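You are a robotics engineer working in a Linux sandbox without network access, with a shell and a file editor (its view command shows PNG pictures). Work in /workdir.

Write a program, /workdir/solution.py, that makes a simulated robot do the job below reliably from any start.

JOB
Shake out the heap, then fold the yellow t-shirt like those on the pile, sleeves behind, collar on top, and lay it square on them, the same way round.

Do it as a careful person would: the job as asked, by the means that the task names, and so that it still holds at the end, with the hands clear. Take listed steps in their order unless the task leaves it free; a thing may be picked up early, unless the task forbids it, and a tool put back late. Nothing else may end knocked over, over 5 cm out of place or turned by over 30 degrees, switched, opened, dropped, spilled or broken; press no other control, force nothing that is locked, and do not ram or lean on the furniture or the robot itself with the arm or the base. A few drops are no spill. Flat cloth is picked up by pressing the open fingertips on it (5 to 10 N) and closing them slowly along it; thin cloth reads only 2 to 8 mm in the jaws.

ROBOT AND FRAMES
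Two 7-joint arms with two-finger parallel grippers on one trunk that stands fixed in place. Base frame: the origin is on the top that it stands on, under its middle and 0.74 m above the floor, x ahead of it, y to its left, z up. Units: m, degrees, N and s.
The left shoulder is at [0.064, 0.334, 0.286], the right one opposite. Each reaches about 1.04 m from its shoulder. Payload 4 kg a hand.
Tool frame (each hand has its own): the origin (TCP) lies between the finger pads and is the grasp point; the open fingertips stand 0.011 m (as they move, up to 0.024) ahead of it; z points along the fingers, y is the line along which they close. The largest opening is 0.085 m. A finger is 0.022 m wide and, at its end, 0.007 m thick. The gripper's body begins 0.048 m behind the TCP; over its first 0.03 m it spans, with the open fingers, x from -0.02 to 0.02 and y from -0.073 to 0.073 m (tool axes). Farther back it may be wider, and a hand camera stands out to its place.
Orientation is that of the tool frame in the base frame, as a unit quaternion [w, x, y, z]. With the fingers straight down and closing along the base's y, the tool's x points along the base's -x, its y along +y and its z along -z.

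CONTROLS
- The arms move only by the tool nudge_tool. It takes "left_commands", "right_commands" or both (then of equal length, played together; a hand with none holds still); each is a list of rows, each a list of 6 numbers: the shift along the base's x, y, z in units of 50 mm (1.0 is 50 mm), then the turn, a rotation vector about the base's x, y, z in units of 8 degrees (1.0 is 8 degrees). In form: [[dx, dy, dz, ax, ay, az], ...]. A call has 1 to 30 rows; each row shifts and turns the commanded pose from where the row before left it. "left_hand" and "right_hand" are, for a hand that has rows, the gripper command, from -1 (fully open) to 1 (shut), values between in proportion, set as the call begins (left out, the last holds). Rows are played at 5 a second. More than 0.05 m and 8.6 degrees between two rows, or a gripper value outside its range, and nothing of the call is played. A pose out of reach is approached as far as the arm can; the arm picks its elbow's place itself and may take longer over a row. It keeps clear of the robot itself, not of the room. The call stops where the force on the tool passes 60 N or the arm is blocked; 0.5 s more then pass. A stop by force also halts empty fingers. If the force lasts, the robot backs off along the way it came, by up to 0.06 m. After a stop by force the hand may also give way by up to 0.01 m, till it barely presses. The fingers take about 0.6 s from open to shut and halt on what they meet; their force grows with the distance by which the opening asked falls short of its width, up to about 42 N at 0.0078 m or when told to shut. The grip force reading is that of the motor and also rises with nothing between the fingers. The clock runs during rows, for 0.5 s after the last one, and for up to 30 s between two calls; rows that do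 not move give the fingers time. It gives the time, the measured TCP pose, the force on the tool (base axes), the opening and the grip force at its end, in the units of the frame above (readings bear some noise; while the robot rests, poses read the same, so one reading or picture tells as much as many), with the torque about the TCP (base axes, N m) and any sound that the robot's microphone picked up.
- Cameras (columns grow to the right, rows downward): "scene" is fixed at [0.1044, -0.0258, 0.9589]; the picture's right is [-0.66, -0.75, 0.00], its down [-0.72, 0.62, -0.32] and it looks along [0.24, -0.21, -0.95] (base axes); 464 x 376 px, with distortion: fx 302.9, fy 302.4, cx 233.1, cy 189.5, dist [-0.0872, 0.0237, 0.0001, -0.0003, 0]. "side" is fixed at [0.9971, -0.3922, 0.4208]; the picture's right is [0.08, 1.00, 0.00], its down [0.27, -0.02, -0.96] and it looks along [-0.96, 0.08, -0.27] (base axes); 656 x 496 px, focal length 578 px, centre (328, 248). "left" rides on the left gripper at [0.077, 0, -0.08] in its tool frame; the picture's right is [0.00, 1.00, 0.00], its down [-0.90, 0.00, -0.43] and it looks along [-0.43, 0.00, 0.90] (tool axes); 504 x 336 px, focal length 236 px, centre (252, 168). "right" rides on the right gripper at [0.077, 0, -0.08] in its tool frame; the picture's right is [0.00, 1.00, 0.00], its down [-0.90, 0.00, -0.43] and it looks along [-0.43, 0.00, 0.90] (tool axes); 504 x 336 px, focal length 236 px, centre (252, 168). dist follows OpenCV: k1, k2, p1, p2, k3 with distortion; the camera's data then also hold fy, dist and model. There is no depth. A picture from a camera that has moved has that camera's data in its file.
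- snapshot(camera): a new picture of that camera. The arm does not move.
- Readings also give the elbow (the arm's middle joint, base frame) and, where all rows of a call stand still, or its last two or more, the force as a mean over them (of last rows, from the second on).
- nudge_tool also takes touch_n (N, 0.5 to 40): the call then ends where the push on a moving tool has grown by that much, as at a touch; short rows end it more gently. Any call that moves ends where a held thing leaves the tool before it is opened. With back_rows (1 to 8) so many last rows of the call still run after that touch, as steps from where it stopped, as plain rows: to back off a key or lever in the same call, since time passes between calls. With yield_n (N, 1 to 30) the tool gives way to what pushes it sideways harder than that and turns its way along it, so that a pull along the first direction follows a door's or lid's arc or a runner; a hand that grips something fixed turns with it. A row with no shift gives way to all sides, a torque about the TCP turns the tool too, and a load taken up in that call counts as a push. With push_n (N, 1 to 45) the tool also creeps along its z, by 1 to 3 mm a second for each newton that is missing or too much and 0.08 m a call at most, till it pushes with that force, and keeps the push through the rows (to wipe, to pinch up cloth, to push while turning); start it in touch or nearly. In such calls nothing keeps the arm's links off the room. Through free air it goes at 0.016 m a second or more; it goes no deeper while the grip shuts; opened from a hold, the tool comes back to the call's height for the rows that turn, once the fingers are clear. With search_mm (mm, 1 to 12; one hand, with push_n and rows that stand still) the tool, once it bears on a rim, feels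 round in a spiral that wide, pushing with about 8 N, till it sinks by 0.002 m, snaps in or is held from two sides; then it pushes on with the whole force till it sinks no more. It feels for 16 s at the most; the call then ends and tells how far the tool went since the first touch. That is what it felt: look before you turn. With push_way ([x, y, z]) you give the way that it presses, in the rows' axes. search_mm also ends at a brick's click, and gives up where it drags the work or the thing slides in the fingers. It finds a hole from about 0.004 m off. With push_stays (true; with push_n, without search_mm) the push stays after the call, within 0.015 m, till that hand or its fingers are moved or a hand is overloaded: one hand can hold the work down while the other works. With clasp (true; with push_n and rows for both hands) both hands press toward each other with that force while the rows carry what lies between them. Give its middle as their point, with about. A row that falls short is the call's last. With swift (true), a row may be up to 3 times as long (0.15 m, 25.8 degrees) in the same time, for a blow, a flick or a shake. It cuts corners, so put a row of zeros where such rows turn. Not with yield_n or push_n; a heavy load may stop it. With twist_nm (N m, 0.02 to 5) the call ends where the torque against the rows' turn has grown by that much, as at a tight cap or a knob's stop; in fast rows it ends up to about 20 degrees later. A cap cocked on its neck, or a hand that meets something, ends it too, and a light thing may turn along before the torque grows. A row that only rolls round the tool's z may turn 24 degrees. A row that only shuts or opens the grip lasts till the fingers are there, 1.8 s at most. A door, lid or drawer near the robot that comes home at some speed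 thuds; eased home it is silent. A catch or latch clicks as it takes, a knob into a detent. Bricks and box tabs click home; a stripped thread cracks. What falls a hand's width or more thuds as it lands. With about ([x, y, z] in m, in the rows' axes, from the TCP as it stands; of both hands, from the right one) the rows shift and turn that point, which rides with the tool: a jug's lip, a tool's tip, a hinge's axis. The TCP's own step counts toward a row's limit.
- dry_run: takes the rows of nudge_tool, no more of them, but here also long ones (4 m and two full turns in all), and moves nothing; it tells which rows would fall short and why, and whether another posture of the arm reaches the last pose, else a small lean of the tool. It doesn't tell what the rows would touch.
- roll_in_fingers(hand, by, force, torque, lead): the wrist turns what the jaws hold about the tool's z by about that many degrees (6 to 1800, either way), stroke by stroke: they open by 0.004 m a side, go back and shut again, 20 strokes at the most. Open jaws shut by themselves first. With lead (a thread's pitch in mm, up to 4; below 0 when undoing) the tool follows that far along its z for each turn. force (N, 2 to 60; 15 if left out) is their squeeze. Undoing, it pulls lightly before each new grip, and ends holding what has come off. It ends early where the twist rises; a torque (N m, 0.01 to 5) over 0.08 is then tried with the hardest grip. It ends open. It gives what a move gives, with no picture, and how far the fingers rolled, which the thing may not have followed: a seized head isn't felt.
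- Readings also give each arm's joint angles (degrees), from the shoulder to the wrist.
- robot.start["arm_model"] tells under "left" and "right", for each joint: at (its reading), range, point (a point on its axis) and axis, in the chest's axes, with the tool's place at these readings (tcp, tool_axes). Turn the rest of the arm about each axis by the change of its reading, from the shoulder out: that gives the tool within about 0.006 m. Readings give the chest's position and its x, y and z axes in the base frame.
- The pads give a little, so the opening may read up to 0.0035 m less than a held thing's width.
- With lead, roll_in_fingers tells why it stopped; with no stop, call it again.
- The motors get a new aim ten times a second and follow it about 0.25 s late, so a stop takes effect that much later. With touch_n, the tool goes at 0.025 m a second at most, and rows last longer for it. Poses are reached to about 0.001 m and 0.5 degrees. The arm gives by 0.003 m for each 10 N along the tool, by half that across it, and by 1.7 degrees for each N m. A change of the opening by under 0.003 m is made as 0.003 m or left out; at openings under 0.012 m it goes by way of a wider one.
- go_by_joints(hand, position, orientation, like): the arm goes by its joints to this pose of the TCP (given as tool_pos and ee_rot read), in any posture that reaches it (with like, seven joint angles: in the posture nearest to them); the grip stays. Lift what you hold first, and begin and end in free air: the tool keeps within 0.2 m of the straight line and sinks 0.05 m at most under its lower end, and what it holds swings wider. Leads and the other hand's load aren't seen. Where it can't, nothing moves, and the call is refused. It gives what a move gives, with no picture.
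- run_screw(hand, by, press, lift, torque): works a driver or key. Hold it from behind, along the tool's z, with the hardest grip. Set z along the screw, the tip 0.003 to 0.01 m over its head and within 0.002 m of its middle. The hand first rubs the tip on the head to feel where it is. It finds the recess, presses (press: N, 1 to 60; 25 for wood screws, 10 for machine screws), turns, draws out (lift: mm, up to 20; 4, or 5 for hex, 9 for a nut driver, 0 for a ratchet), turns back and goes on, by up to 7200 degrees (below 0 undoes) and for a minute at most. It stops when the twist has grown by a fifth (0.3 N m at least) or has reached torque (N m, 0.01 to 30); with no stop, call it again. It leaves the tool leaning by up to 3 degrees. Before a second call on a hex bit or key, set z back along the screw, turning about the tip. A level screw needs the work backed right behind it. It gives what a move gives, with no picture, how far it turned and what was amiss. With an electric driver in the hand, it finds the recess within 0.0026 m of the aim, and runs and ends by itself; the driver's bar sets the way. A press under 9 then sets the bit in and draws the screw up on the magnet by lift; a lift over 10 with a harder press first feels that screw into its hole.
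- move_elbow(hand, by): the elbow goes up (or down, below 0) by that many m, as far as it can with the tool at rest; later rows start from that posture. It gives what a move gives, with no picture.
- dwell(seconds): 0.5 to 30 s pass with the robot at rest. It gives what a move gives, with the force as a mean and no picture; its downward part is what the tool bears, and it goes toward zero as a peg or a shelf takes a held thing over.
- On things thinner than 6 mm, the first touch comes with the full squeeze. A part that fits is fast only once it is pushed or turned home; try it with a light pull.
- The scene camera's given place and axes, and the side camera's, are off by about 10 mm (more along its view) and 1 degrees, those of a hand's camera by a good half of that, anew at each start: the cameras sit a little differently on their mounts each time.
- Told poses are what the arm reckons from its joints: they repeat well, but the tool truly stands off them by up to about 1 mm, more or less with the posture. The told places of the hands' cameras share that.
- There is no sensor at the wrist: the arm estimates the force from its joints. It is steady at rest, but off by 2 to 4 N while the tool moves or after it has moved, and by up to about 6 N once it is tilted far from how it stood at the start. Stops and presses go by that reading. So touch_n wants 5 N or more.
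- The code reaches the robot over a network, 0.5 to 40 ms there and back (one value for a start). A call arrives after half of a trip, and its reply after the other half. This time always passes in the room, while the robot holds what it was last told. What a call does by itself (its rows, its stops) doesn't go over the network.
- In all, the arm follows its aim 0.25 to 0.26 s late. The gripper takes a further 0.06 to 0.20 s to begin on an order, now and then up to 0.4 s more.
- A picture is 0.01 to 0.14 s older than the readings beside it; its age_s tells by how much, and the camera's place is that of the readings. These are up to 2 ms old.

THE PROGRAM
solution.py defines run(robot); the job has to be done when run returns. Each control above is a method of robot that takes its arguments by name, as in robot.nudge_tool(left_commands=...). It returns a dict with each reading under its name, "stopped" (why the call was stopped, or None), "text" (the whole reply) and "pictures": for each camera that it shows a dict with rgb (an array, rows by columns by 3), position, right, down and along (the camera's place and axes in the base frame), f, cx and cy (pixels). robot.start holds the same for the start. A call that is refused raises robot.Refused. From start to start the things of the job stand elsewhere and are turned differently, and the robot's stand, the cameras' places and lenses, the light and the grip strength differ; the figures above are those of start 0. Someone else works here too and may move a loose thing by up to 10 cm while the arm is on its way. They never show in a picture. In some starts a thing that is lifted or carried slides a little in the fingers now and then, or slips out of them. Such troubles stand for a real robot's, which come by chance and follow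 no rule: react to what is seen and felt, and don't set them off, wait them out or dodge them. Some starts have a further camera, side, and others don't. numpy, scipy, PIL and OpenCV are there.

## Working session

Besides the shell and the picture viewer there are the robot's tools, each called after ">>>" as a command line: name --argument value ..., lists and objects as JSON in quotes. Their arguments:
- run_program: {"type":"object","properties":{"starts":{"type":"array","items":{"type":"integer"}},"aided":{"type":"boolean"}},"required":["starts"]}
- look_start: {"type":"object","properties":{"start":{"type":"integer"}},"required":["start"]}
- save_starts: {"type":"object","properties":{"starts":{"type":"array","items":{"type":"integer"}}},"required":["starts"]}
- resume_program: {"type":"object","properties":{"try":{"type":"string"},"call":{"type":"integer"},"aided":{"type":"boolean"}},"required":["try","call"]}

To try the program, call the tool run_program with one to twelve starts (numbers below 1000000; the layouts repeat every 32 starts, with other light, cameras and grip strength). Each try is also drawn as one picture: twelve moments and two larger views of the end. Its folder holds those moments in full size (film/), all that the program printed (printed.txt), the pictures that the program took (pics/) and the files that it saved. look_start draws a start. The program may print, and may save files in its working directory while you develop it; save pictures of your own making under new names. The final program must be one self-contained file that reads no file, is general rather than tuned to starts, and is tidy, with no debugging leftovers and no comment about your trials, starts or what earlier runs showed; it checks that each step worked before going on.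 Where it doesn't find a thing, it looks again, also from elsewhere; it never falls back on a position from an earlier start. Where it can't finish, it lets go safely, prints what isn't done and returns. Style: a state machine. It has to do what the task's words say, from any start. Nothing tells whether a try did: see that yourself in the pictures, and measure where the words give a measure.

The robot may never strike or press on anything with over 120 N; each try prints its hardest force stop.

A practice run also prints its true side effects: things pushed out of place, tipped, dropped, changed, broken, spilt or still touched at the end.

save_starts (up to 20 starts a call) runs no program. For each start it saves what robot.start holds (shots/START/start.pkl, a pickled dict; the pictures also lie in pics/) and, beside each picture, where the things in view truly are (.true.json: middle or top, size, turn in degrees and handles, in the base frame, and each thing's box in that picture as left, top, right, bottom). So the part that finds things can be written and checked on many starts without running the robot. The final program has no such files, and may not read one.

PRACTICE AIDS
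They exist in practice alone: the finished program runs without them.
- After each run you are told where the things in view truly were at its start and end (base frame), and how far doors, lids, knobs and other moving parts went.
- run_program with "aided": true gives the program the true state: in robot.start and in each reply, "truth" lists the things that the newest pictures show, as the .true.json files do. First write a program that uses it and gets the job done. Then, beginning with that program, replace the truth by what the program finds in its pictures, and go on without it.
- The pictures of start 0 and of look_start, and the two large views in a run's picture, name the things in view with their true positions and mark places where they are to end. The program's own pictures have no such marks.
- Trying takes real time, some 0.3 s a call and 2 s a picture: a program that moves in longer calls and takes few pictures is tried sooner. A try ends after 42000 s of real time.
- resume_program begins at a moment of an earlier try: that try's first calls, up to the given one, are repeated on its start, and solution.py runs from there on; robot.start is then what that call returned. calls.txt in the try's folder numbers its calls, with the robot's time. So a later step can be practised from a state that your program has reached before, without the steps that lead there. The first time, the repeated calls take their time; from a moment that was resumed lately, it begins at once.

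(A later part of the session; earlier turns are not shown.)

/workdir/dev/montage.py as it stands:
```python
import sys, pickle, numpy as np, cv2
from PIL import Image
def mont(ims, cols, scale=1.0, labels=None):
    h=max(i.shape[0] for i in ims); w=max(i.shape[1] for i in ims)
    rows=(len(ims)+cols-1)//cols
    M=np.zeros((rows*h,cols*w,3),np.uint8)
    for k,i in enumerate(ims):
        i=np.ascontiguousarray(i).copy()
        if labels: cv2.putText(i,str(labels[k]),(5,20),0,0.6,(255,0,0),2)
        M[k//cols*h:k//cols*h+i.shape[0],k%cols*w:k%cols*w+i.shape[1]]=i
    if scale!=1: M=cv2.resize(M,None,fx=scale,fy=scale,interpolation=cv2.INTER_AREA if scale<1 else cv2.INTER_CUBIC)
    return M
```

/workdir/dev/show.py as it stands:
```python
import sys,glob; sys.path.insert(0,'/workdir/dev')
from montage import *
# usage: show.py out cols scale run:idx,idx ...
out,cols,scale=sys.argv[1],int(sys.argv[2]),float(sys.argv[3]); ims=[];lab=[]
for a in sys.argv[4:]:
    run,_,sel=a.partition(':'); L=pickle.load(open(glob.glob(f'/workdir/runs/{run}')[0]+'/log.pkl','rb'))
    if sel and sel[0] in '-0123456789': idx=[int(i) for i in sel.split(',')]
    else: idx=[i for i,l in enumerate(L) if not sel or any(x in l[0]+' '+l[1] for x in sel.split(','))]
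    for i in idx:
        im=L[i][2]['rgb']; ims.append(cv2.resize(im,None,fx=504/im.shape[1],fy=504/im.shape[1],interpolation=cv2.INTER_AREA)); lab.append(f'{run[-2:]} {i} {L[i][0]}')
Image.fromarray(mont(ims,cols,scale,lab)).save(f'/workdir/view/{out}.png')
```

View /workdir/view/b.png

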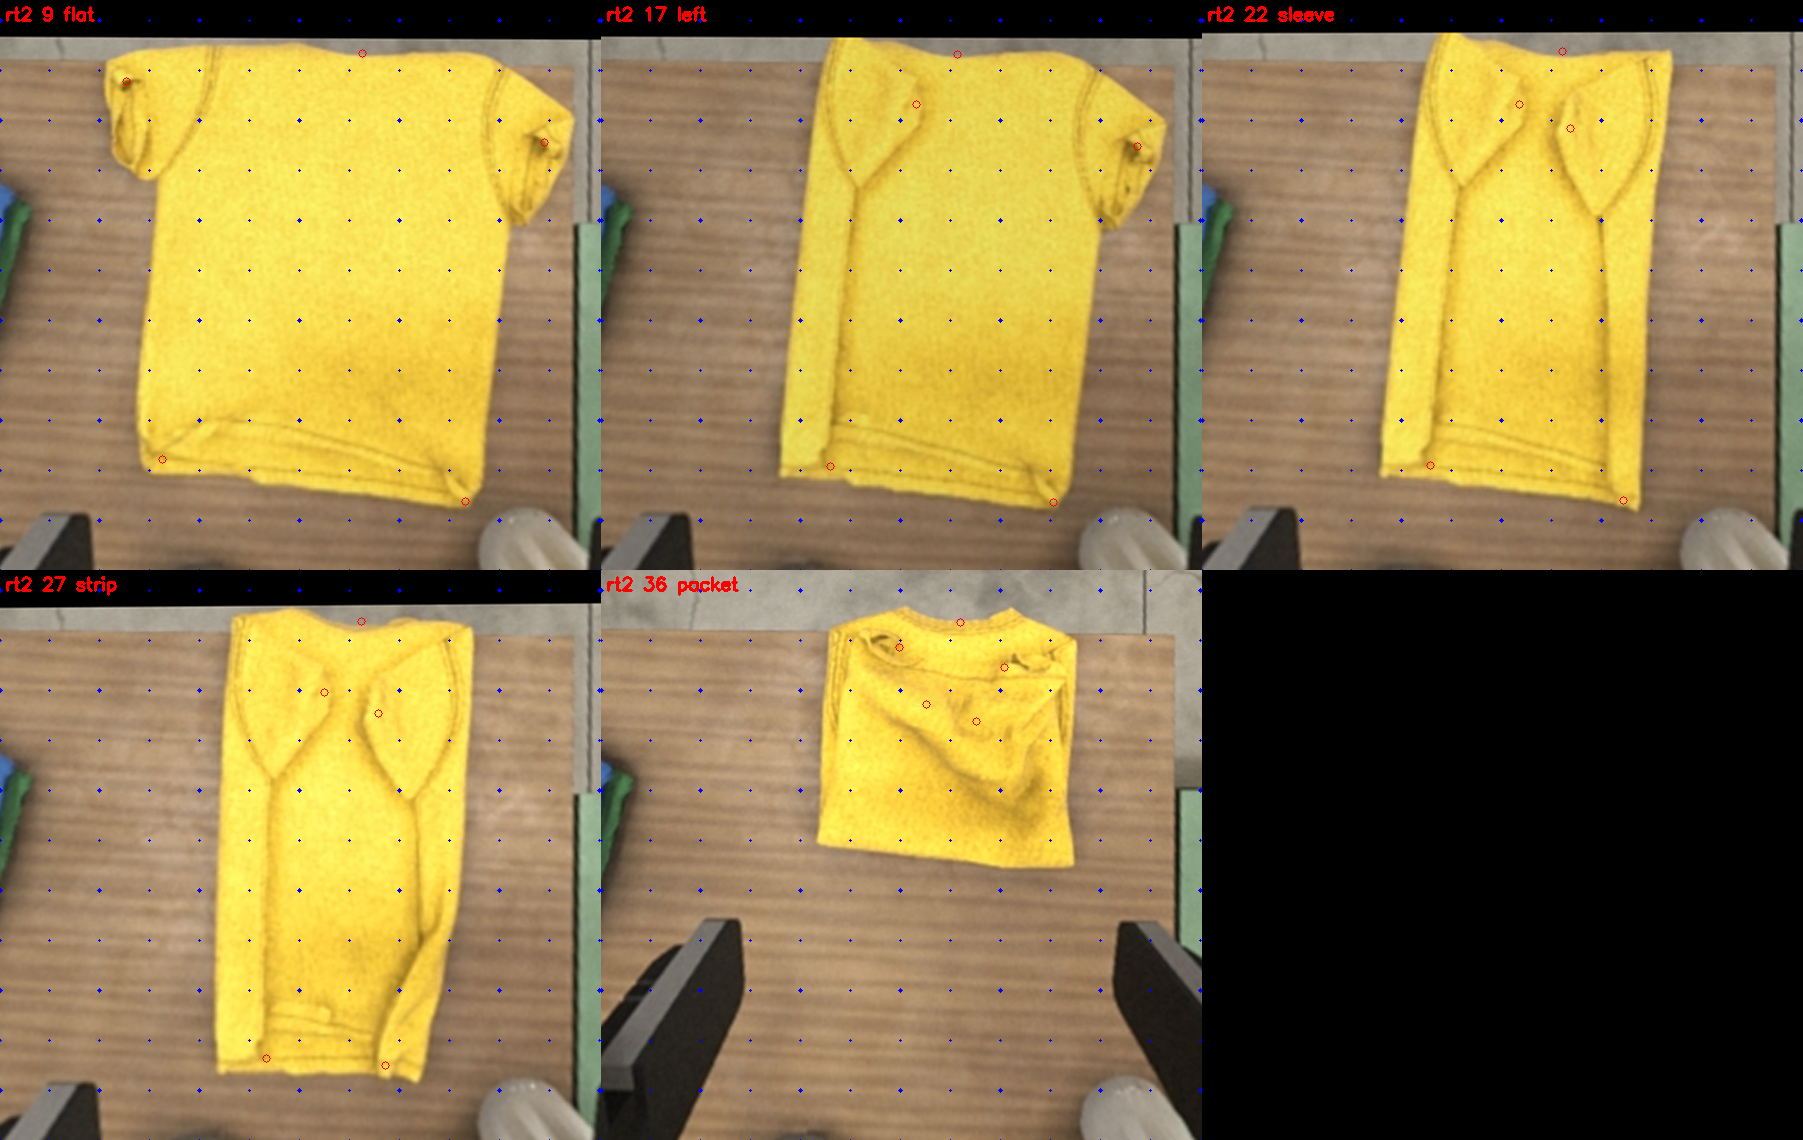

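View /workdir/view/c.png

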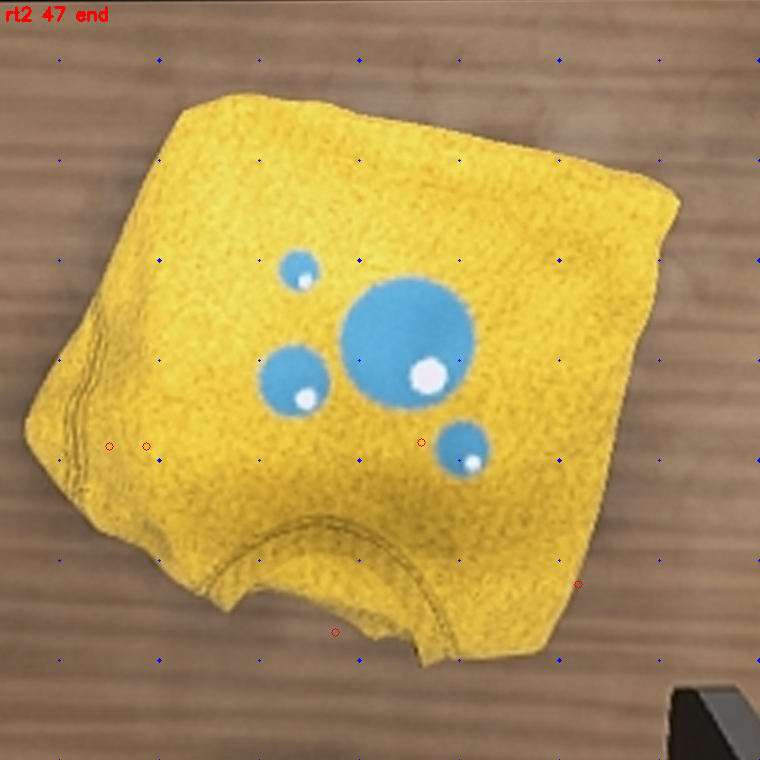

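View /workdir/view/a.png

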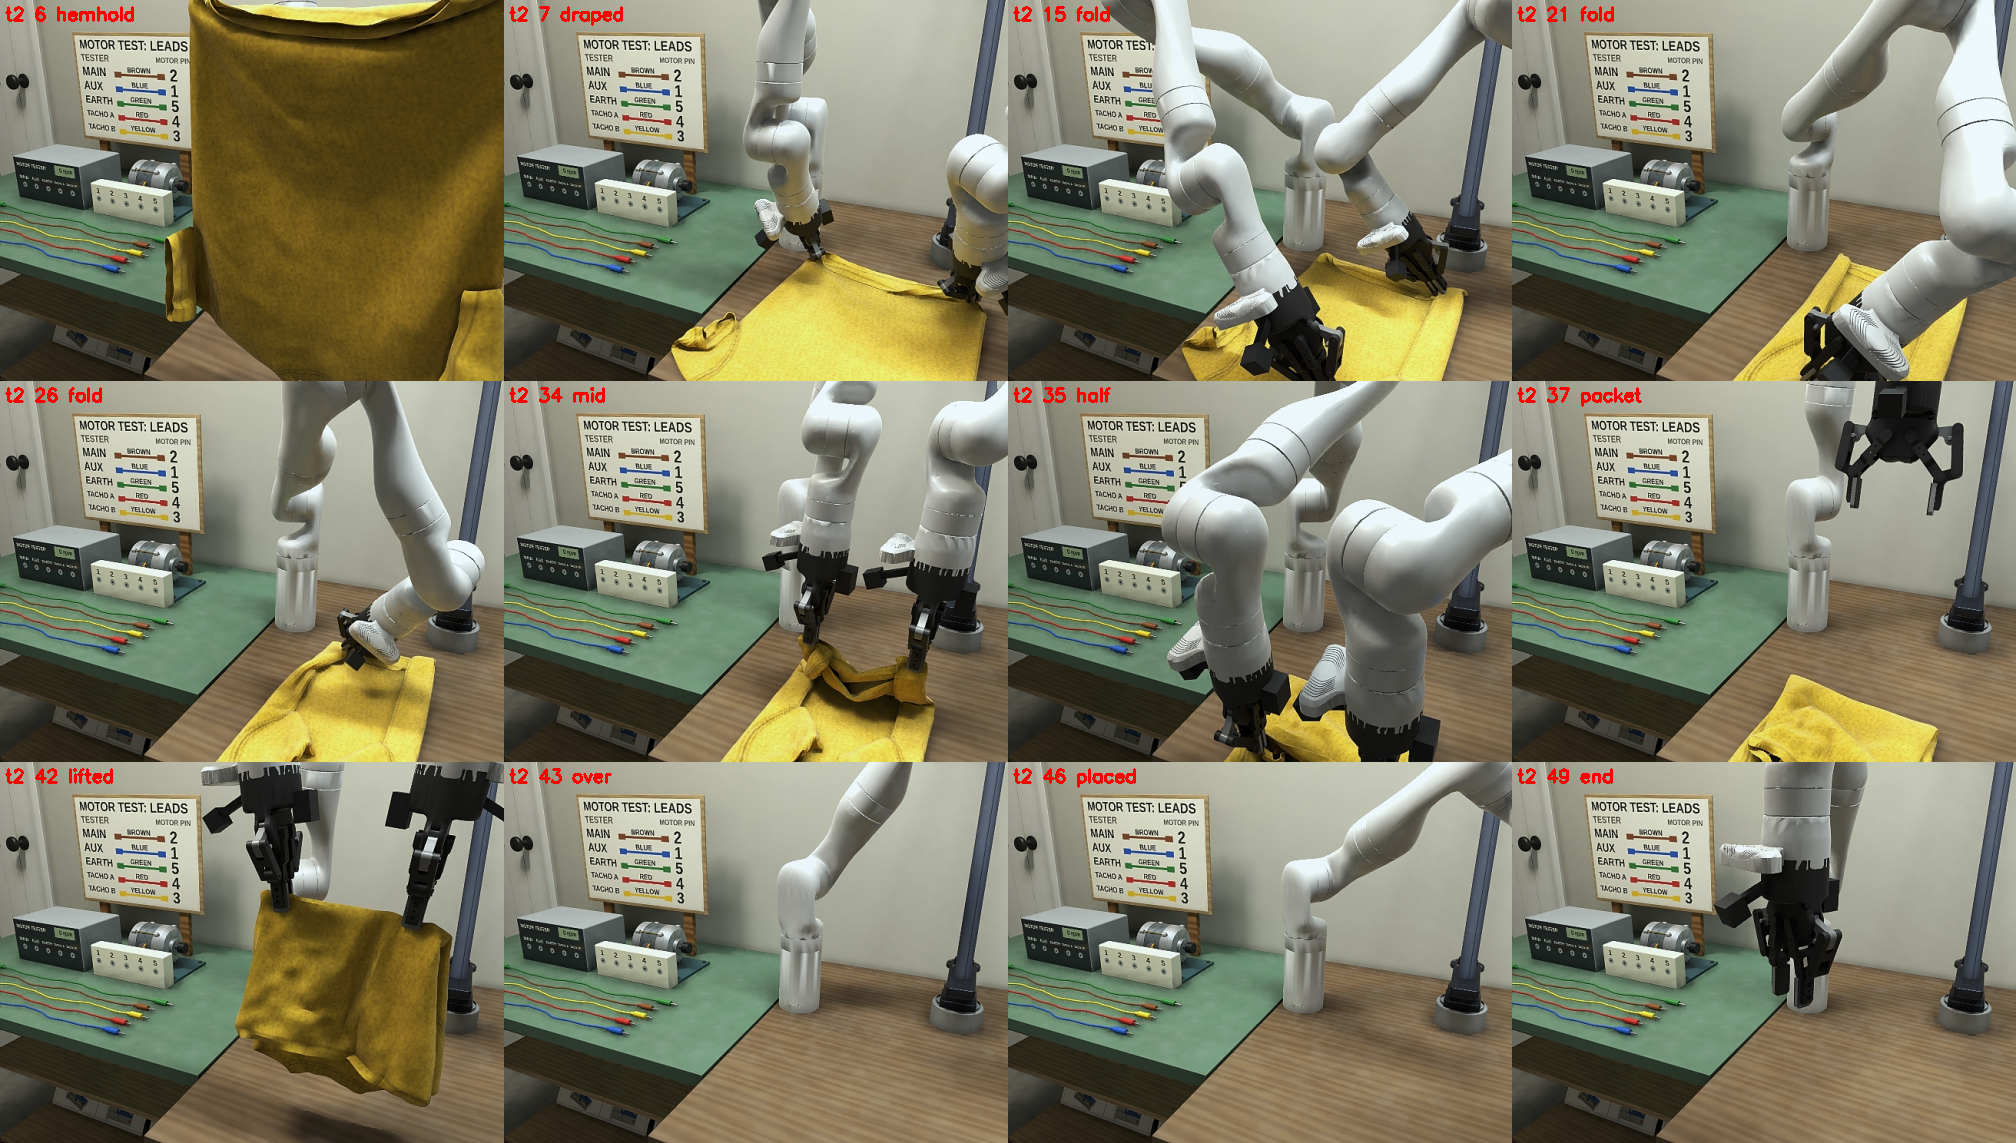

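```bash
cd /workdir; sed -n '/STAGE 4/,$p' runs/009_start2/log.txt | cut -c1-190; python3 dev/show.py a 3 1.3 009_start2:38,39,40,41,44,45
```

```text
STAGE 4
67 move t 131.4 real 1350 stop None
      l [0.359, 0.3, 0.3] [0.0, 0.0, 0.0] 0.0239 [1.1, 0.6, -2.6] [11, 0, 6, 108, 0, 72, -6]
      r [0.3, -0.121, 0.5] [0.0, 11.0, -0.0] 0.0853 [0.5, -1.2, -2.2] [-8, -2, -52, 73, 6, 101, -43]
68 elbow t 132.2 real 1352 stop None
      l [0.359, 0.3, 0.3] [0.0, -0.0, 0.0] 0.0239 [1.2, 0.6, -2.4] [11, 0, 6, 108, 0, 72, -6]
      r [0.3, -0.121, 0.5] [0.0, 11.0, -0.0] 0.0853 [0.2, -0.8, -2.3] [-8, -3, -52, 74, 6, 100, -43]
69 snap right strip
      truth [[0.125, -0.185, 0.012], [0.132, -0.066, 0.005], [0.498, -0.124, 0.013], [0.477, -0.178, 0.012]] [0.569, -0.161, -0.022] 0.6 0.033
70 snap side strip
      truth [[0.125, -0.185, 0.012], [0.132, -0.066, 0.005], [0.498, -0.124, 0.013], [0.477, -0.178, 0.012]] [0.569, -0.161, -0.022] 0.6 0.033
edges [ 0.117 -0.121] -4.4 len 0.459 [[-0.101, 0.108], [-0.105, 0.111], [-0.113, 0.112], [-0.114, 0.117], [-0.123, 0.118], [-0.123, 0.119], [-0.122, 0.121], [-0.121, 0.122], [-0.12, 0.125], 
71 hover t 134.9 real 1362 stop None
      l [0.13, -0.029, 0.087] [-95.0, -2.0, -18.0] 0.0399 [1.3, 1.2, -1.0] [61, 24, -15, 136, -5, 4, 25]
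      r [0.117, -0.193, 0.086] [-95.0, -1.0, -18.0] 0.0403 [0.7, -1.9, 0.3] [-55, -48, -96, 141, -42, 57, -102]
72 elbow t 138.3 real 1372 stop None
      l [0.13, -0.028, 0.087] [-95.0, -2.0, -18.0] 0.0399 [1.6, 1.5, -1.0] [61, 24, -15, 136, -5, 4, 25]
      r [0.117, -0.193, 0.086] [-94.0, -1.0, -18.0] 0.0403 [-0.3, 0.8, -0.4] [-107, -20, -175, 142, 6, 35, -168]
73 snap left hover
      truth [[0.125, -0.185, 0.012], [0.132, -0.066, 0.005], [0.498, -0.124, 0.013], [0.477, -0.178, 0.012]] [0.569, -0.161, -0.022] 0.6 0.033
74 snap right hover
      truth [[0.125, -0.185, 0.012], [0.132, -0.066, 0.005], [0.498, -0.124, 0.013], [0.477, -0.178, 0.012]] [0.569, -0.161, -0.022] 0.6 0.033
75 approach t 140.1 real 1404 stop None
      l [0.13, -0.03, 0.033] [-94.0, -1.0, -18.0] 0.0399 [1.1, 1.0, 0.3] [63, 34, -13, 138, -4, -9, 26]
      r [0.118, -0.194, 0.034] [-95.0, -2.0, -18.0] 0.0403 [-0.2, -0.6, -0.5] [-102, -32, -167, 145, -2, 21, -158]
76 press t 141.2 real 1433 stop None
      l [0.13, -0.032, 0.028] [-94.0, -1.0, -18.0] 0.0399 [0.8, 0.4, 1.7] [64, 35, -13, 138, -4, -10, 26]
      r [0.118, -0.195, 0.029] [-94.0, -1.0, -18.0] 0.0407 [0.3, 1.3, 5.7] [-102, -34, -167, 145, -3, 19, -158]
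77 grip t 142.7 real 1480 stop None
      l [0.131, -0.032, 0.029] [-94.0, -1.0, -18.0] 0.0036 [0.6, 2.8, 6.4] [64, 35, -12, 138, -5, -10, 26]
      r [0.118, -0.195, 0.029] [-95.0, -1.0, -18.0] 0.0021 [1.7, -0.6, 6.2] [-96, -34, -159, 145, -15, 20, -144]
78 snap left pinched
      truth [[0.109, -0.18, 0.003], [0.124, -0.064, 0.013], [0.484, -0.121, 0.013], [0.465, -0.177, 0.012]] [0.568, -0.159, -0.008] 0.6 0.033
79 snap right pinched
      truth [[0.109, -0.18, 0.003], [0.124, -0.064, 0.013], [0.484, -0.121, 0.013], [0.465, -0.177, 0.012]] [0.568, -0.159, -0.008] 0.6 0.033
80 move t 145.2 real 1558 stop None
      l [0.341, -0.051, 0.131] [-94.0, -1.0, -5.0] 0.0032 [0.2, 3.4, 0.1] [43, 32, -13, 99, 5, 46, 38]
      r [0.329, -0.215, 0.13] [-94.0, -1.0, -5.0] 0.0021 [1.0, 0.4, -1.0] [-125, -20, -140, 126, -12, 42, -101]
81 snap left mid
      truth [[0.335, -0.177, 0.097], [0.333, -0.079, 0.109], [0.484, -0.121, 0.013], [0.465, -0.177, 0.012]] [0.568, -0.159, -0.008] 0.43 0.125
82 snap side mid
      truth [[0.335, -0.177, 0.097], [0.333, -0.079, 0.109], [0.484, -0.121, 0.013], [0.465, -0.177, 0.012]] [0.568, -0.159, -0.008] 0.43 0.125
83 move t 147.1 real 1620 stop None
      l [0.535, -0.067, 0.058] [-94.0, -15.0, 1.0] 0.0032 [0.1, 0.4, 1.4] [32, 67, -13, 41, 3, 85, 56]
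      r [0.521, -0.232, 0.058] [-94.0, -15.0, 1.0] 0.0021 [-1.5, -0.9, -2.2] [-153, -53, -144, 83, -31, 70, -78]
84 snap side half
      truth [[0.519, -0.196, 0.033], [0.52, -0.091, 0.038], [0.487, -0.124, 0.014], [0.468, -0.175, 0.011]] [0.568, -0.159, -0.009] 0.33 0.054
85 grip t 148.8 real 1664 stop None
      l [0.535, -0.067, 0.058] [-94.0, -15.0, 1.0] 0.0244 [1.7, 2.2, 0.1] [32, 67, -12, 41, 3, 85, 55]
      r [0.522, -0.233, 0.058] [-94.0, -15.0, 1.0] 0.0239 [-0.7, -0.7, -2.5] [-153, -53, -144, 83, -31, 70, -77]
86 clear t 150.3 real 1693 stop None
      l [0.563, -0.069, 0.164] [-94.0, -0.0, 0.0] 0.0244 [-0.4, 1.5, -2.2] [35, 53, -10, 49, 8, 78, 52]
      r [0.55, -0.234, 0.165] [-95.0, 0.0, 0.0] 0.0239 [0.4, -1.6, -1.6] [-146, -39, -138, 87, -28, 65, -80]
STAGE 5
87 move t 153.1 real 1701 stop None
      l [0.36, 0.299, 0.3] [0.0, 0.0, -0.0] 0.0244 [-0.6, 2.1, -1.2] [17, 0, 12, 108, 0, 72, -6]
      r [0.401, -0.11, 0.359] [-0.0, 11.0, -0.0] 0.0848 [0.4, 0.0, -0.5] [-122, -8, -153, 91, 3, 73, -32]
88 elbow t 153.9 real 1703 stop None
      l [0.36, 0.299, 0.299] [0.0, 0.0, -0.0] 0.0244 [-0.5, 2.1, -1.3] [17, 0, 12, 108, 0, 72, -6]
      r [0.401, -0.11, 0.359] [-0.0, 11.0, -0.0] 0.0848 [0.4, 0.0, -0.4] [-122, -8, -153, 91, 3, 73, -32]
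89 snap right packet
      truth [[0.522, -0.203, 0.029], [0.542, -0.098, 0.019], [0.486, -0.125, 0.014], [0.468, -0.175, 0.011]] [0.568, -0.159, -0.009] 0.33 0.048
90 snap side packet
      truth [[0.522, -0.203, 0.029], [0.542, -0.098, 0.019], [0.486, -0.125, 0.014], [0.468, -0.175, 0.011]] [0.568, -0.159, -0.009] 0.33 0.048
rect [ 0.4516134  -0.14604567] -0.5672683715820312 [-0.12705318 -0.12669711] [0.12580606 0.12584568]
91 hover t 158.2 real 1716 stop None
      l [0.337, -0.064, 0.095] [89.0, -0.0, -8.0] 0.0552 [1.6, 1.2, -1.3] [79, 39, 42, 105, -45, 47, -102]
      r [0.336, -0.226, 0.094] [-91.0, 0.0, 8.0] 0.0548 [-0.1, -1.1, -2.3] [-131, -28, -126, 133, -50, 41, -47]
92 elbow t 160.0 real 1722 stop None
      l [0.338, -0.063, 0.094] [89.0, -0.0, -8.0] 0.0552 [1.1, 1.6, -0.5] [57, 34, 9, 104, -17, 37, -126]
      r [0.336, -0.226, 0.094] [-91.0, 0.0, 8.0] 0.0548 [-0.5, -1.2, -2.2] [-131, -28, -126, 133, -50, 41, -47]
93 elbow t 162.2 real 1728 stop None
      l [0.337, -0.063, 0.094] [89.0, -0.0, -8.0] 0.0552 [1.0, 1.6, -0.4] [57, 34, 9, 104, -17, 37, -126]
      r [0.336, -0.226, 0.094] [-91.0, 0.0, 8.0] 0.0548 [1.4, -1.3, -1.7] [-163, -20, -168, 134, -26, 28, -73]
94 snap left hover
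      truth [[0.522, -0.203, 0.029], [0.542, -0.098, 0.019], [0.486, -0.125, 0.014], [0.468, -0.175, 0.011]] [0.568, -0.159, -0.009] 0.33 0.048
95 snap right hover
      truth [[0.522, -0.203, 0.029], [0.542, -0.098, 0.019], [0.486, -0.125, 0.014], [0.468, -0.175, 0.011]] [0.568, -0.159, -0.009] 0.33 0.048
96 approach t 163.2 real 1743 stop None
      l [0.338, -0.064, 0.038] [90.0, 0.0, -8.0] 0.0552 [-1.1, 1.6, -1.2] [56, 40, 7, 106, -19, 29, -124]
      r [0.336, -0.227, 0.038] [-90.0, -0.0, 8.0] 0.0548 [0.3, 0.4, -0.6] [-165, -30, -170, 136, -45, 18, -54]
97 press t 164.3 real 1774 stop None
      l [0.338, -0.065, 0.029] [90.0, 0.0, -8.0] 0.0552 [2.1, 2.8, 1.1] [56, 42, 7, 106, -20, 28, -124]
      r [0.336, -0.226, 0.031] [-90.0, -0.0, 8.0] 0.0552 [0.4, -0.4, -0.9] [-166, -31, -172, 137, -47, 16, -52]
98 grip t 169.8 real 1975 stop None
      l [0.338, -0.068, 0.032] [90.0, 1.0, -8.0] 0.0036 [1.9, -1.3, 7.5] [56, 41, 7, 106, -20, 28, -124]
      r [0.337, -0.225, 0.032] [-90.0, 0.0, 8.0] 0.0088 [0.9, -1.1, 7.6] [-166, -31, -172, 137, -47, 16, -52]
99 snap left pinched
      truth [[0.505, -0.212, 0.028], [0.522, -0.095, 0.02], [0.475, -0.128, 0.014], [0.455, -0.177, 0.011]] [0.56, -0.164, 0.002] 0.32 0.045
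100 snap right pinched
      truth [[0.505, -0.212, 0.028], [0.522, -0.095, 0.02], [0.475, -0.128, 0.014], [0.455, -0.177, 0.011]] [0.56, -0.164, 0.002] 0.32 0.045
101 move t 172.8 real 2067 stop None
      l [0.426, -0.063, 0.339] [90.0, -1.0, -8.0] 0.0036 [2.2, 1.2, -1.1] [51, 28, 14, 65, -13, 84, -128]
      r [0.424, -0.229, 0.341] [-91.0, -0.0, 8.0] 0.0084 [0.3, -0.6, -3.7] [-139, -12, -136, 91, -16, 82, -86]
102 snap side lifted
      truth [[0.438, -0.25, 0.132], [0.465, -0.021, 0.104], [0.431, -0.086, 0.135], [0.428, -0.187, 0.181]] [0.404, -0.16, 0.071] 0.11 0.342
103 move t 176.7 real 2183 stop None
      l [0.246, 0.406, 0.322] [72.0, -26.0, 0.0] 0.0032 [1.8, 0.6, -0.8] [10, 4, 26, 106, 5, 96, -56]
      r [0.195, 0.251, 0.322] [-108.0, -21.0, 16.0] 0.0084 [-0.3, -0.3, -2.4] [-103, -38, -146, 59, -47, 91, -156]
104 snap side over
      truth [[0.175, 0.235, 0.111], [0.275, 0.416, 0.081], [0.245, 0.435, 0.099], [0.185, 0.296, 0.166]] [0.162, 0.334, 0.058] 0.12 0.322
105 snap scene over
      truth [[0.174, 0.234, 0.111], [0.274, 0.417, 0.081], [0.244, 0.436, 0.099], [0.185, 0.296, 0.165]] [0.16, 0.335, 0.059] 0.12 0.322
106 move t 180.9 real 2325 stop None
      l [0.471, 0.334, 0.08] [72.0, -21.0, -2.0] 0.0032 [0.7, -0.3, -1.6] [10, 46, 19, 89, -14, 69, -58]
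      r [0.421, 0.178, 0.08] [-108.0, -16.0, 14.0] 0.0084 [0.4, -0.3, -0.9] [-123, -60, -144, 62, -53, 78, -125]
107 snap scene placed
      truth [[0.238, 0.192, 0.029], [0.307, 0.407, 0.045], [0.307, 0.425, 0.016], [0.31, 0.269, 0.056]] [0.214, 0.312, 0.022] 0.36 0.08
108 snap side placed
      truth [[0.238, 0.192, 0.029], [0.307, 0.407, 0.045], [0.307, 0.425, 0.016], [0.31, 0.269, 0.056]] [0.214, 0.312, 0.022] 0.36 0.08
109 grip t 182.1 real 2364 stop None
      l [0.471, 0.334, 0.08] [72.0, -21.0, -2.0] 0.0353 [0.9, -0.3, -1.6] [10, 46, 19, 89, -14, 70, -58]
      r [0.421, 0.178, 0.08] [-108.0, -17.0, 14.0] 0.0357 [0.5, -0.4, -0.9] [-123, -60, -144, 62, -53, 78, -125]
110 clear t 183.6 real 2395 stop None
      l [0.506, 0.322, 0.183] [72.0, -12.0, -5.0] 0.0353 [1.3, 0.5, 0.7] [10, 34, 20, 86, -14, 75, -59]
      r [0.456, 0.168, 0.183] [-108.0, -7.0, 11.0] 0.0357 [0.7, -0.7, -1.9] [-120, -53, -138, 56, -45, 83, -132]
111 move t 186.8 real 2402 stop None
      l [0.314, 0.29, 0.36] [0.0, 11.0, 0.0] 0.0853 [0.3, 0.0, -3.3] [20, -16, 6, 111, 5, 75, -16]
      r [0.5, -0.199, 0.25] [-30.0, 0.0, 0.0] 0.0357 [1.5, -2.2, -1.3] [-143, -26, -144, 87, -16, 71, -29]
112 snap left end
      truth [[0.238, 0.191, 0.028], [0.307, 0.407, 0.044], [0.307, 0.425, 0.016], [0.309, 0.269, 0.057]] [0.214, 0.312, 0.022] 0.38 0.074
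113 snap scene end
      truth [[0.238, 0.191, 0.028], [0.307, 0.407, 0.044], [0.307, 0.425, 0.016], [0.309, 0.269, 0.057]] [0.214, 0.312, 0.022] 0.38 0.074
114 snap side end
      truth [[0.238, 0.191, 0.028], [0.307, 0.407, 0.044], [0.307, 0.425, 0.016], [0.309, 0.269, 0.057]] [0.214, 0.312, 0.022] 0.38 0.074
```

View /workdir/view/a.png

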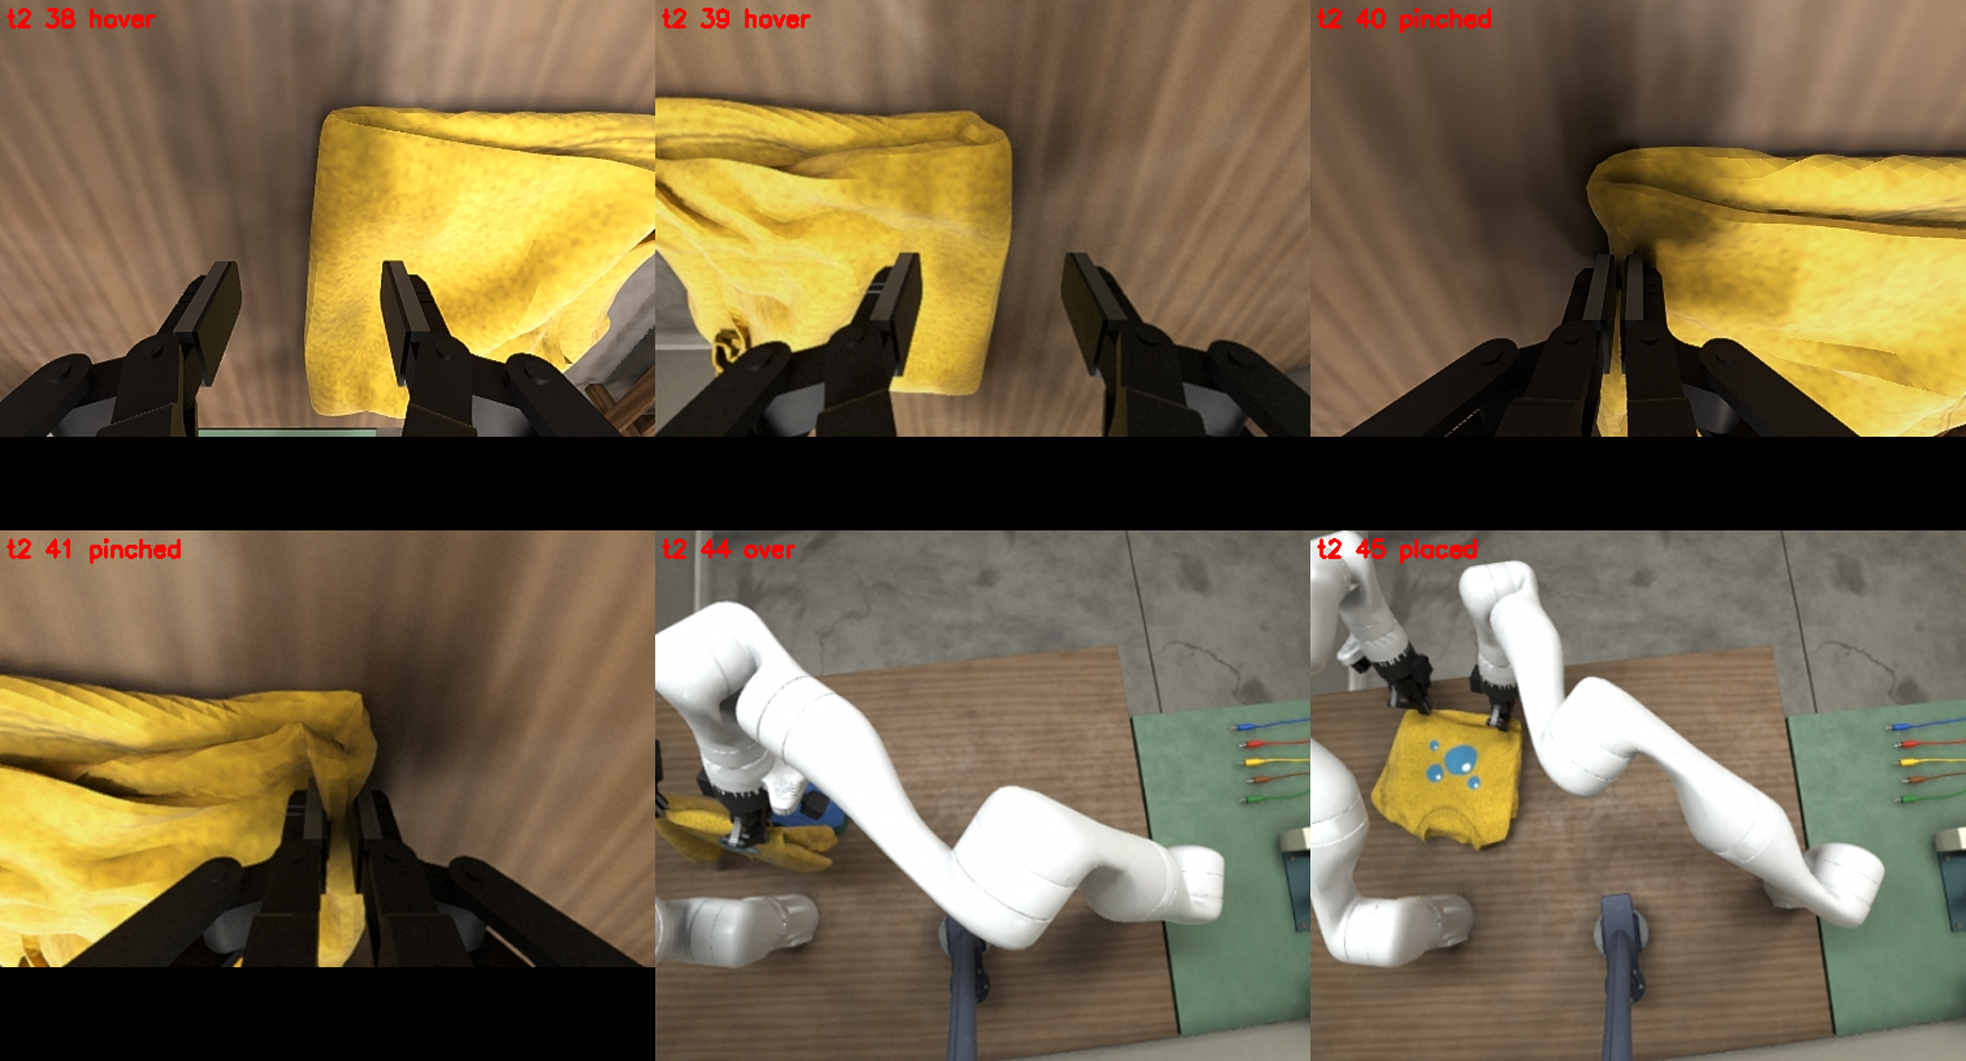

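```bash
cd /workdir; cat dev/exp3.py; for r in 006_start0 006_start2 006_start3 006_start9; do echo $r; grep -v '^   ' runs/$r/log.txt | cut -c1-100 | tr '\n' ';' | cut -c1-2500; echo; done; head -5 runs/009_start2/calls.txt; wc -l runs/009_start2/calls.txt
```

```text
WATCH=view_pose([0.55,-0.58,0.42],[0.47,-0.25,0.0],0)
def tail(b,u):
    pic=b.snap('right','tail'); p=pts_of(shirt_map(pic))
    if len(p)==0: return np.array([0.45,-0.25])
    d=-(p@u); tip=p[d>d.max()-0.006].mean(0)
    near=p[np.linalg.norm(p-tip,axis=1)<0.04].mean(0)
    v=(near-tip)/np.linalg.norm(near-tip)
    say('tip',tip,v)
    return tip+0.018*v
def pinch(b,h,xy,yaw,pre=[]):
    o='lg' if h=='left' else 'rg'
    b.move(**{h:pre+[P(*xy,0.09,yaw),P(*xy,0.034,yaw)],o:G(0.05)})
    b.grip(h,G(0.05),3,push_n=7)
    b.grip(h,1,2,push_n=7)
def run(robot):
    b=Bot(robot)
    b.move(left=P(0.42,0.0,0.3,-70),right=WATCH)
    p=pts_of(shirt_map(b.snap('right','heap'),0.04)); c=p.mean(0) if len(p) else np.array([0.31,-0.15])
    b.move(left=[P(*c,0.2,-70),P(*c,0.075,-70)])
    b.move(left=P(*c,0.075,-70),lg=1,minrows=3)
    u=np.array([-0.6,0.8]); T=np.array([0.47,-0.28]); yaw=-60
    for k,top in enumerate([0.5,0.67,0.67]):
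        tilt=-u*(35 if k==0 else 60)
        up=P(*T,top,yaw,*tilt)
        path=[up]
        if k==0: path+=[up-P(0,0,0.08),up,up-P(0,0,0.08),up]
        b.move(left=path+[up,up,up])
        b.snap('side','hang%d'%k); b.snap('right','hang')
        end=P(*(T+u*0.36),top-0.36,yaw,*(tilt/2))
        b.move(left=end,step=0.06)
        xy=tail(b,u)
        if k<2:
            low=P(*(T+u*0.38),0.05,yaw)
            b.move(left=low)
            b.move(left=low,lg=G(0.05),minrows=2)
            b.move(left=low+P(0,0,0.13))
            xy=tail(b,u)
            pinch(b,'left',xy,yaw,[P(*xy,0.18,yaw)])
        else:
            pinch(b,'right',xy,30)
    b.move(left=P(0.55,0.08,0.45,-20,30,0),right=P(0.55,-0.38,0.45,20,30,0),step=0.06)
    f=lambda: b.last['right_ft_force'][1]-b.last['left_ft_force'][1]
    f0=f()
    for i in range(6):
        b.snap('side','stretch')
        b.move(left=b.pose('left')+P(0,0.025,0))
        if f()-f0>10: break
    b.snap('side','stretch'); b.snap('scene','stretch')
    l,r=b.pose('left'),b.pose('right')
    b.move(left=[l+P(-0.2,0,-0.03),l+P(0.03,0,-0.36)],right=[r+P(-0.2,0,-0.03),r+P(0.03,0,-0.36)],step=0.06)
    b.snap('side','laid'); b.snap('scene','laid'); b.snap('left','laid'); b.snap('right','laid')
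    print('done')
006_start0
1 move t 3.1 real 10 stop None;2 snap right heap;3 move t 4.9 real 43 stop None;4 move t 6.5 real 127 stop None;5 move t 12.1 real 433 stop None;6 snap side hang0;7 snap right hang;8 move t 15.0 real 557 stop None;9 snap right tail;tip [ 0.33774468 -0.14029787] [-0.59022923  0.80723569];10 move t 16.0 real 604 stop None;11 move t 16.9 real 644 stop None;12 move t 17.8 real 679 stop None;13 snap right tail;tip [ 0.33551515 -0.13854545] [-0.62647584  0.77944084];14 move t 19.6 real 738 stop None;15 grip t 20.7 real 779 stop None;16 grip t 23.3 real 957 stop None;17 move t 26.1 real 1139 stop None;18 snap side hang1;19 snap right hang;20 move t 28.8 real 1290 stop None;21 snap right tail;tip [ 0.37828916 -0.15253012] [-0.60599542  0.79546813];22 move t 30.2 real 1348 stop None;23 move t 31.6 real 1405 stop None;24 move t 32.7 real 1448 stop None;25 snap right tail;tip [ 0.36811429 -0.1616    ] [-0.44010045  0.89794855];26 move t 34.5 real 1479 stop None;27 grip t 35.6 real 1527 stop None;28 grip t 38.5 real 1692 stop None;29 move t 41.4 real 1805 stop None;30 snap side hang2;31 snap right hang;32 move t 44.0 real 1908 stop None;33 snap right tail;tip [ 0.39965517 -0.08386207] [-0.8595554   0.51104258];34 move t 47.5 real 2090 stop None;35 grip t 48.6 real 2156 stop None;36 grip t 51.0 real 2267 stop None;37 move t 53.5 real 2392 stop None;38 snap side stretch;39 move t 54.2 real 2427 stop None;40 snap side stretch;41 move t 55.0 real 2462 stop None;42 snap side stretch;43 move t 55.7 real 2497 stop None;44 snap side stretch;45 move t 56.4 real 2532 stop None;46 snap side stretch;47 snap scene stretch;48 move t 60.4 real 2726 stop None;49 snap side laid;50 snap scene laid;51 snap left laid;52 snap right laid;

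006_start2
1 move t 3.1 real 12 stop None;2 snap right heap;3 move t 4.8 real 45 stop None;4 move t 6.0 real 106 stop None;5 move t 11.6 real 365 stop None;6 snap side hang0;7 snap right hang;8 move t 14.6 real 492 stop None;9 snap right tail;tip [ 0.43451282 -0.23502564] [-0.73353135  0.67965562];10 move t 15.7 real 534 stop None;11 move t 17.1 real 578 stop None;12 move t 18.0 real 606 stop None;13 snap right tail;tip [ 0.43525   -0.2340625] [-0.72240504  0.69147014];14 move t 20.5 real 634 stop None;15 grip t 21.6 real 669 stop None;16 grip t 24.9 real 838 stop None;17 move t 27.7 real 1005 stop None;18 snap side hang1;19 snap right hang;20 move t 30.4 real 1148 stop None;21 snap right tail;tip [ 0.40717241 -0.15248276] [-0.75227498  0.65884927];22 move t 31.7 real 1232 stop None;23 move t 33.1 real 1313 stop None;24 move t 34.1 real 1346 stop None;25 snap right tail;tip [ 0.40813333 -0.14953333] [-0.78164843  0.62371927];26 move t 36.6 real 1420 stop None;27 grip t 37.7 real 1455 stop None;28 grip t 39.4 real 1536 stop None;29 move t 43.0 real 1710 stop None;30 snap side hang2;31 snap right hang;32 move t 45.5 real 1800 stop None;33 snap right tail;tip [ 0.33832432 -0.22535135] [-0.46377771  0.8859516 ];34 move t 48.3 real 1908 stop None;35 grip t 49.5 real 1958 stop None;36 grip t 52.4 real 2139 stop None;37 move t 54.9 real 2252 stop None;38 snap side stretch;39 move t 55.7 real 2288 stop None;40 snap side stretch;41 move t 56.4 real 2330 stop None;42 snap side stretch;43 move t 57.1 real 2371 stop None;44 snap side stretch;45 snap scene stretch;46 move t 60.7 real 2536 stop None;47 snap side laid;48 snap scene laid;49 snap left laid;50 snap right laid;

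006_start3
1 move t 3.1 real 10 stop None;2 snap right heap;3 move t 4.7 real 34 stop None;4 move t 6.3 real 122 stop None;5 move t 11.8 real 422 stop None;6 snap side hang0;7 snap right hang;8 move t 14.7 real 546 stop None;9 snap right tail;tip [ 0.34791304 -0.12008696] [-0.55929746  0.82896704];10 move t 15.7 real 589 stop None;11 move t 16.6 real 629 stop None;12 move t 17.7 real 669 stop None;13 snap right tail;tip [ 0.3491 -0.1208] [-0.61871624  0.78561454];14 move t 19.4 real 732 stop None;15 grip t 20.5 real 784 stop None;16 grip t 22.8 real 938 stop None;17 move t 25.7 real 1111 stop None;18 snap side hang1;19 snap right hang;20 move t 28.3 real 1245 stop None;21 snap right tail;tip [ 0.3617 -0.1904] [-0.58303424  0.81244758];22 move t 29.6 real 1315 stop None;23 move t 30.5 real 1347 stop None;24 move t 31.5 real 1380 stop None;25 snap right tail;tip [ 0.36077551 -0.19093878] [-0.5743515   0.81860879];26 move t 33.4 real 1422 stop None;27 grip t 34.5 real 1465 stop None;28 grip t 40.2 real 1743 stop None;29 move t 43.1 real 1848 stop None;30 snap side hang2;31 snap right hang;32 move t 45.7 real 1957 stop None;33 snap right tail;tip [0.27715789 0.15273684] [-0.42806375  0.90374854];34 move t 48.7 real 2107 stop None;35 grip t 49.8 real 2162 stop None;36 grip t 51.3 real 2223 stop None;37 move t 53.8 real 2327 stop None;38 snap side stretch;39 move t 54.5 real 2359 stop None;40 snap side stretch;41 move t 55.3 real 2389 stop None;42 snap side stretch;43 move t 56.0 real 2418 stop None;44 snap side stretch;45 move t 56.7 real 2445 stop None;46 snap side stretch;47 move t 57.5 real 2473 stop None;48 snap side stretch;49 move t 58.2 real 2500 stop None;50 snap side stretch;51 snap scene stretch;52 move t 61.3 real 2652 stop None;53 snap side laid;54 snap scene laid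;55 snap left laid;56 snap right laid;

006_start9
1 move t 3.3 real 11 stop None;2 snap right heap;3 move t 5.6 real 85 stop None;4 move t 9.3 real 317 stop None;5 move t 15.0 real 574 stop None;6 snap side hang0;7 snap right hang;8 move t 17.9 real 705 stop None;9 snap right tail;tip [ 0.36577143 -0.16365714] [-0.51107506  0.85953609];10 move t 18.9 real 761 stop None;11 move t 19.8 real 823 stop None;12 move t 20.7 real 883 stop None;13 snap right tail;tip [ 0.37632558 -0.14809302] [-0.61523712  0.78834211];14 move t 22.6 real 983 stop None;15 grip t 23.6 real 1061 stop None;16 grip t 26.1 real 1204 stop None;17 move t 29.0 real 1335 stop None;18 snap side hang1;19 snap right hang;20 move t 32.2 real 1460 stop None;21 snap right tail;tip [ 0.34114286 -0.16205714] [-0.35848626  0.933535  ];22 move t 34.5 real 1576 stop None;23 move t 35.9 real 1668 stop None;24 move t 37.0 real 1707 stop None;25 snap right tail;tip [ 0.3365     -0.16507143] [-0.34698311  0.93787138];26 move t 38.9 real 1735 stop None;27 grip t 40.0 real 1781 stop None;28 grip t 42.1 real 1889 stop None;29 move t 44.9 real 2014 stop None;30 snap side hang2;31 snap right hang;32 move t 48.2 real 2196 stop None;33 snap right tail;tip [ 0.30487805 -0.13243902] [-0.61225432  0.79066089];34 move t 51.3 real 2329 stop None;35 grip t 52.4 real 2376 stop None;36 grip t 58.1 real 2647 stop None;37 move t 61.3 real 2794 stop None;38 snap side stretch;39 move t 62.0 real 2837 stop None;40 snap side stretch;41 move t 62.9 real 2877 stop None;42 snap side stretch;43 snap scene stretch;44 move t 66.1 real 3028 stop None;45 snap side laid;46 snap scene laid;47 snap left laid;48 snap right laid;

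1 3.1 s nudge_tool
2 3.1 s snapshot
3 4.8 s nudge_tool
4 6.0 s nudge_tool
5 11.6 s nudge_tool
159 runs/009_start2/calls.txt
```

```bash
cd /workdir; python3 - <<'E'
import pickle
for r in ['006_start0','006_start2','006_start3','006_start9','005_start0','005_start1']:
    L=pickle.load(open(f'runs/{r}/log.pkl','rb'))
    print(r,[(i,l[0],l[1]) for i,l in enumerate(L)])
E
```

```text
006_start0 [(0, 'heap', 'right'), (1, 'hang0', 'side'), (2, 'hang', 'right'), (3, 'tail', 'right'), (4, 'tail', 'right'), (5, 'hang1', 'side'), (6, 'hang', 'right'), (7, 'tail', 'right'), (8, 'tail', 'right'), (9, 'hang2', 'side'), (10, 'hang', 'right'), (11, 'tail', 'right'), (12, 'stretch', 'side'), (13, 'stretch', 'side'), (14, 'stretch', 'side'), (15, 'stretch', 'side'), (16, 'stretch', 'side'), (17, 'stretch', 'scene'), (18, 'laid', 'side'), (19, 'laid', 'scene'), (20, 'laid', 'left'), (21, 'laid', 'right')]
006_start2 [(0, 'heap', 'right'), (1, 'hang0', 'side'), (2, 'hang', 'right'), (3, 'tail', 'right'), (4, 'tail', 'right'), (5, 'hang1', 'side'), (6, 'hang', 'right'), (7, 'tail', 'right'), (8, 'tail', 'right'), (9, 'hang2', 'side'), (10, 'hang', 'right'), (11, 'tail', 'right'), (12, 'stretch', 'side'), (13, 'stretch', 'side'), (14, 'stretch', 'side'), (15, 'stretch', 'side'), (16, 'stretch', 'scene'), (17, 'laid', 'side'), (18, 'laid', 'scene'), (19, 'laid', 'left'), (20, 'laid', 'right')]
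006_start3 [(0, 'heap', 'right'), (1, 'hang0', 'side'), (2, 'hang', 'right'), (3, 'tail', 'right'), (4, 'tail', 'right'), (5, 'hang1', 'side'), (6, 'hang', 'right'), (7, 'tail', 'right'), (8, 'tail', 'right'), (9, 'hang2', 'side'), (10, 'hang', 'right'), (11, 'tail', 'right'), (12, 'stretch', 'side'), (13, 'stretch', 'side'), (14, 'stretch', 'side'), (15, 'stretch', 'side'), (16, 'stretch', 'side'), (17, 'stretch', 'side'), (18, 'stretch', 'side'), (19, 'stretch', 'scene'), (20, 'laid', 'side'), (21, 'laid', 'scene'), (22, 'laid', 'left'), (23, 'laid', 'right')]
006_start9 [(0, 'heap', 'right'), (1, 'hang0', 'side'), (2, 'hang', 'right'), (3, 'tail', 'right'), (4, 'tail', 'right'), (5, 'hang1', 'side'), (6, 'hang', 'right'), (7, 'tail', 'right'), (8, 'tail', 'right'), (9, 'hang2', 'side'), (10, 'hang', 'right'), (11, 'tail', 'right'), (12, 'stretch', 'side'), (13, 'stretch', 'side'), (14, 'stretch', 'side'), (15, 'stretch', 'scene'), (16, 'laid', 'side'), (17, 'laid', 'scene'), (18, 'laid', 'left'), (19, 'laid', 'right')]
005_start0 [(0, '', 'left'), (1, '', 'right'), (2, '', 'left'), (3, '', 'right')]
005_start1 [(0, '', 'left'), (1, '', 'right'), (2, '', 'left'), (3, '', 'right')]
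```

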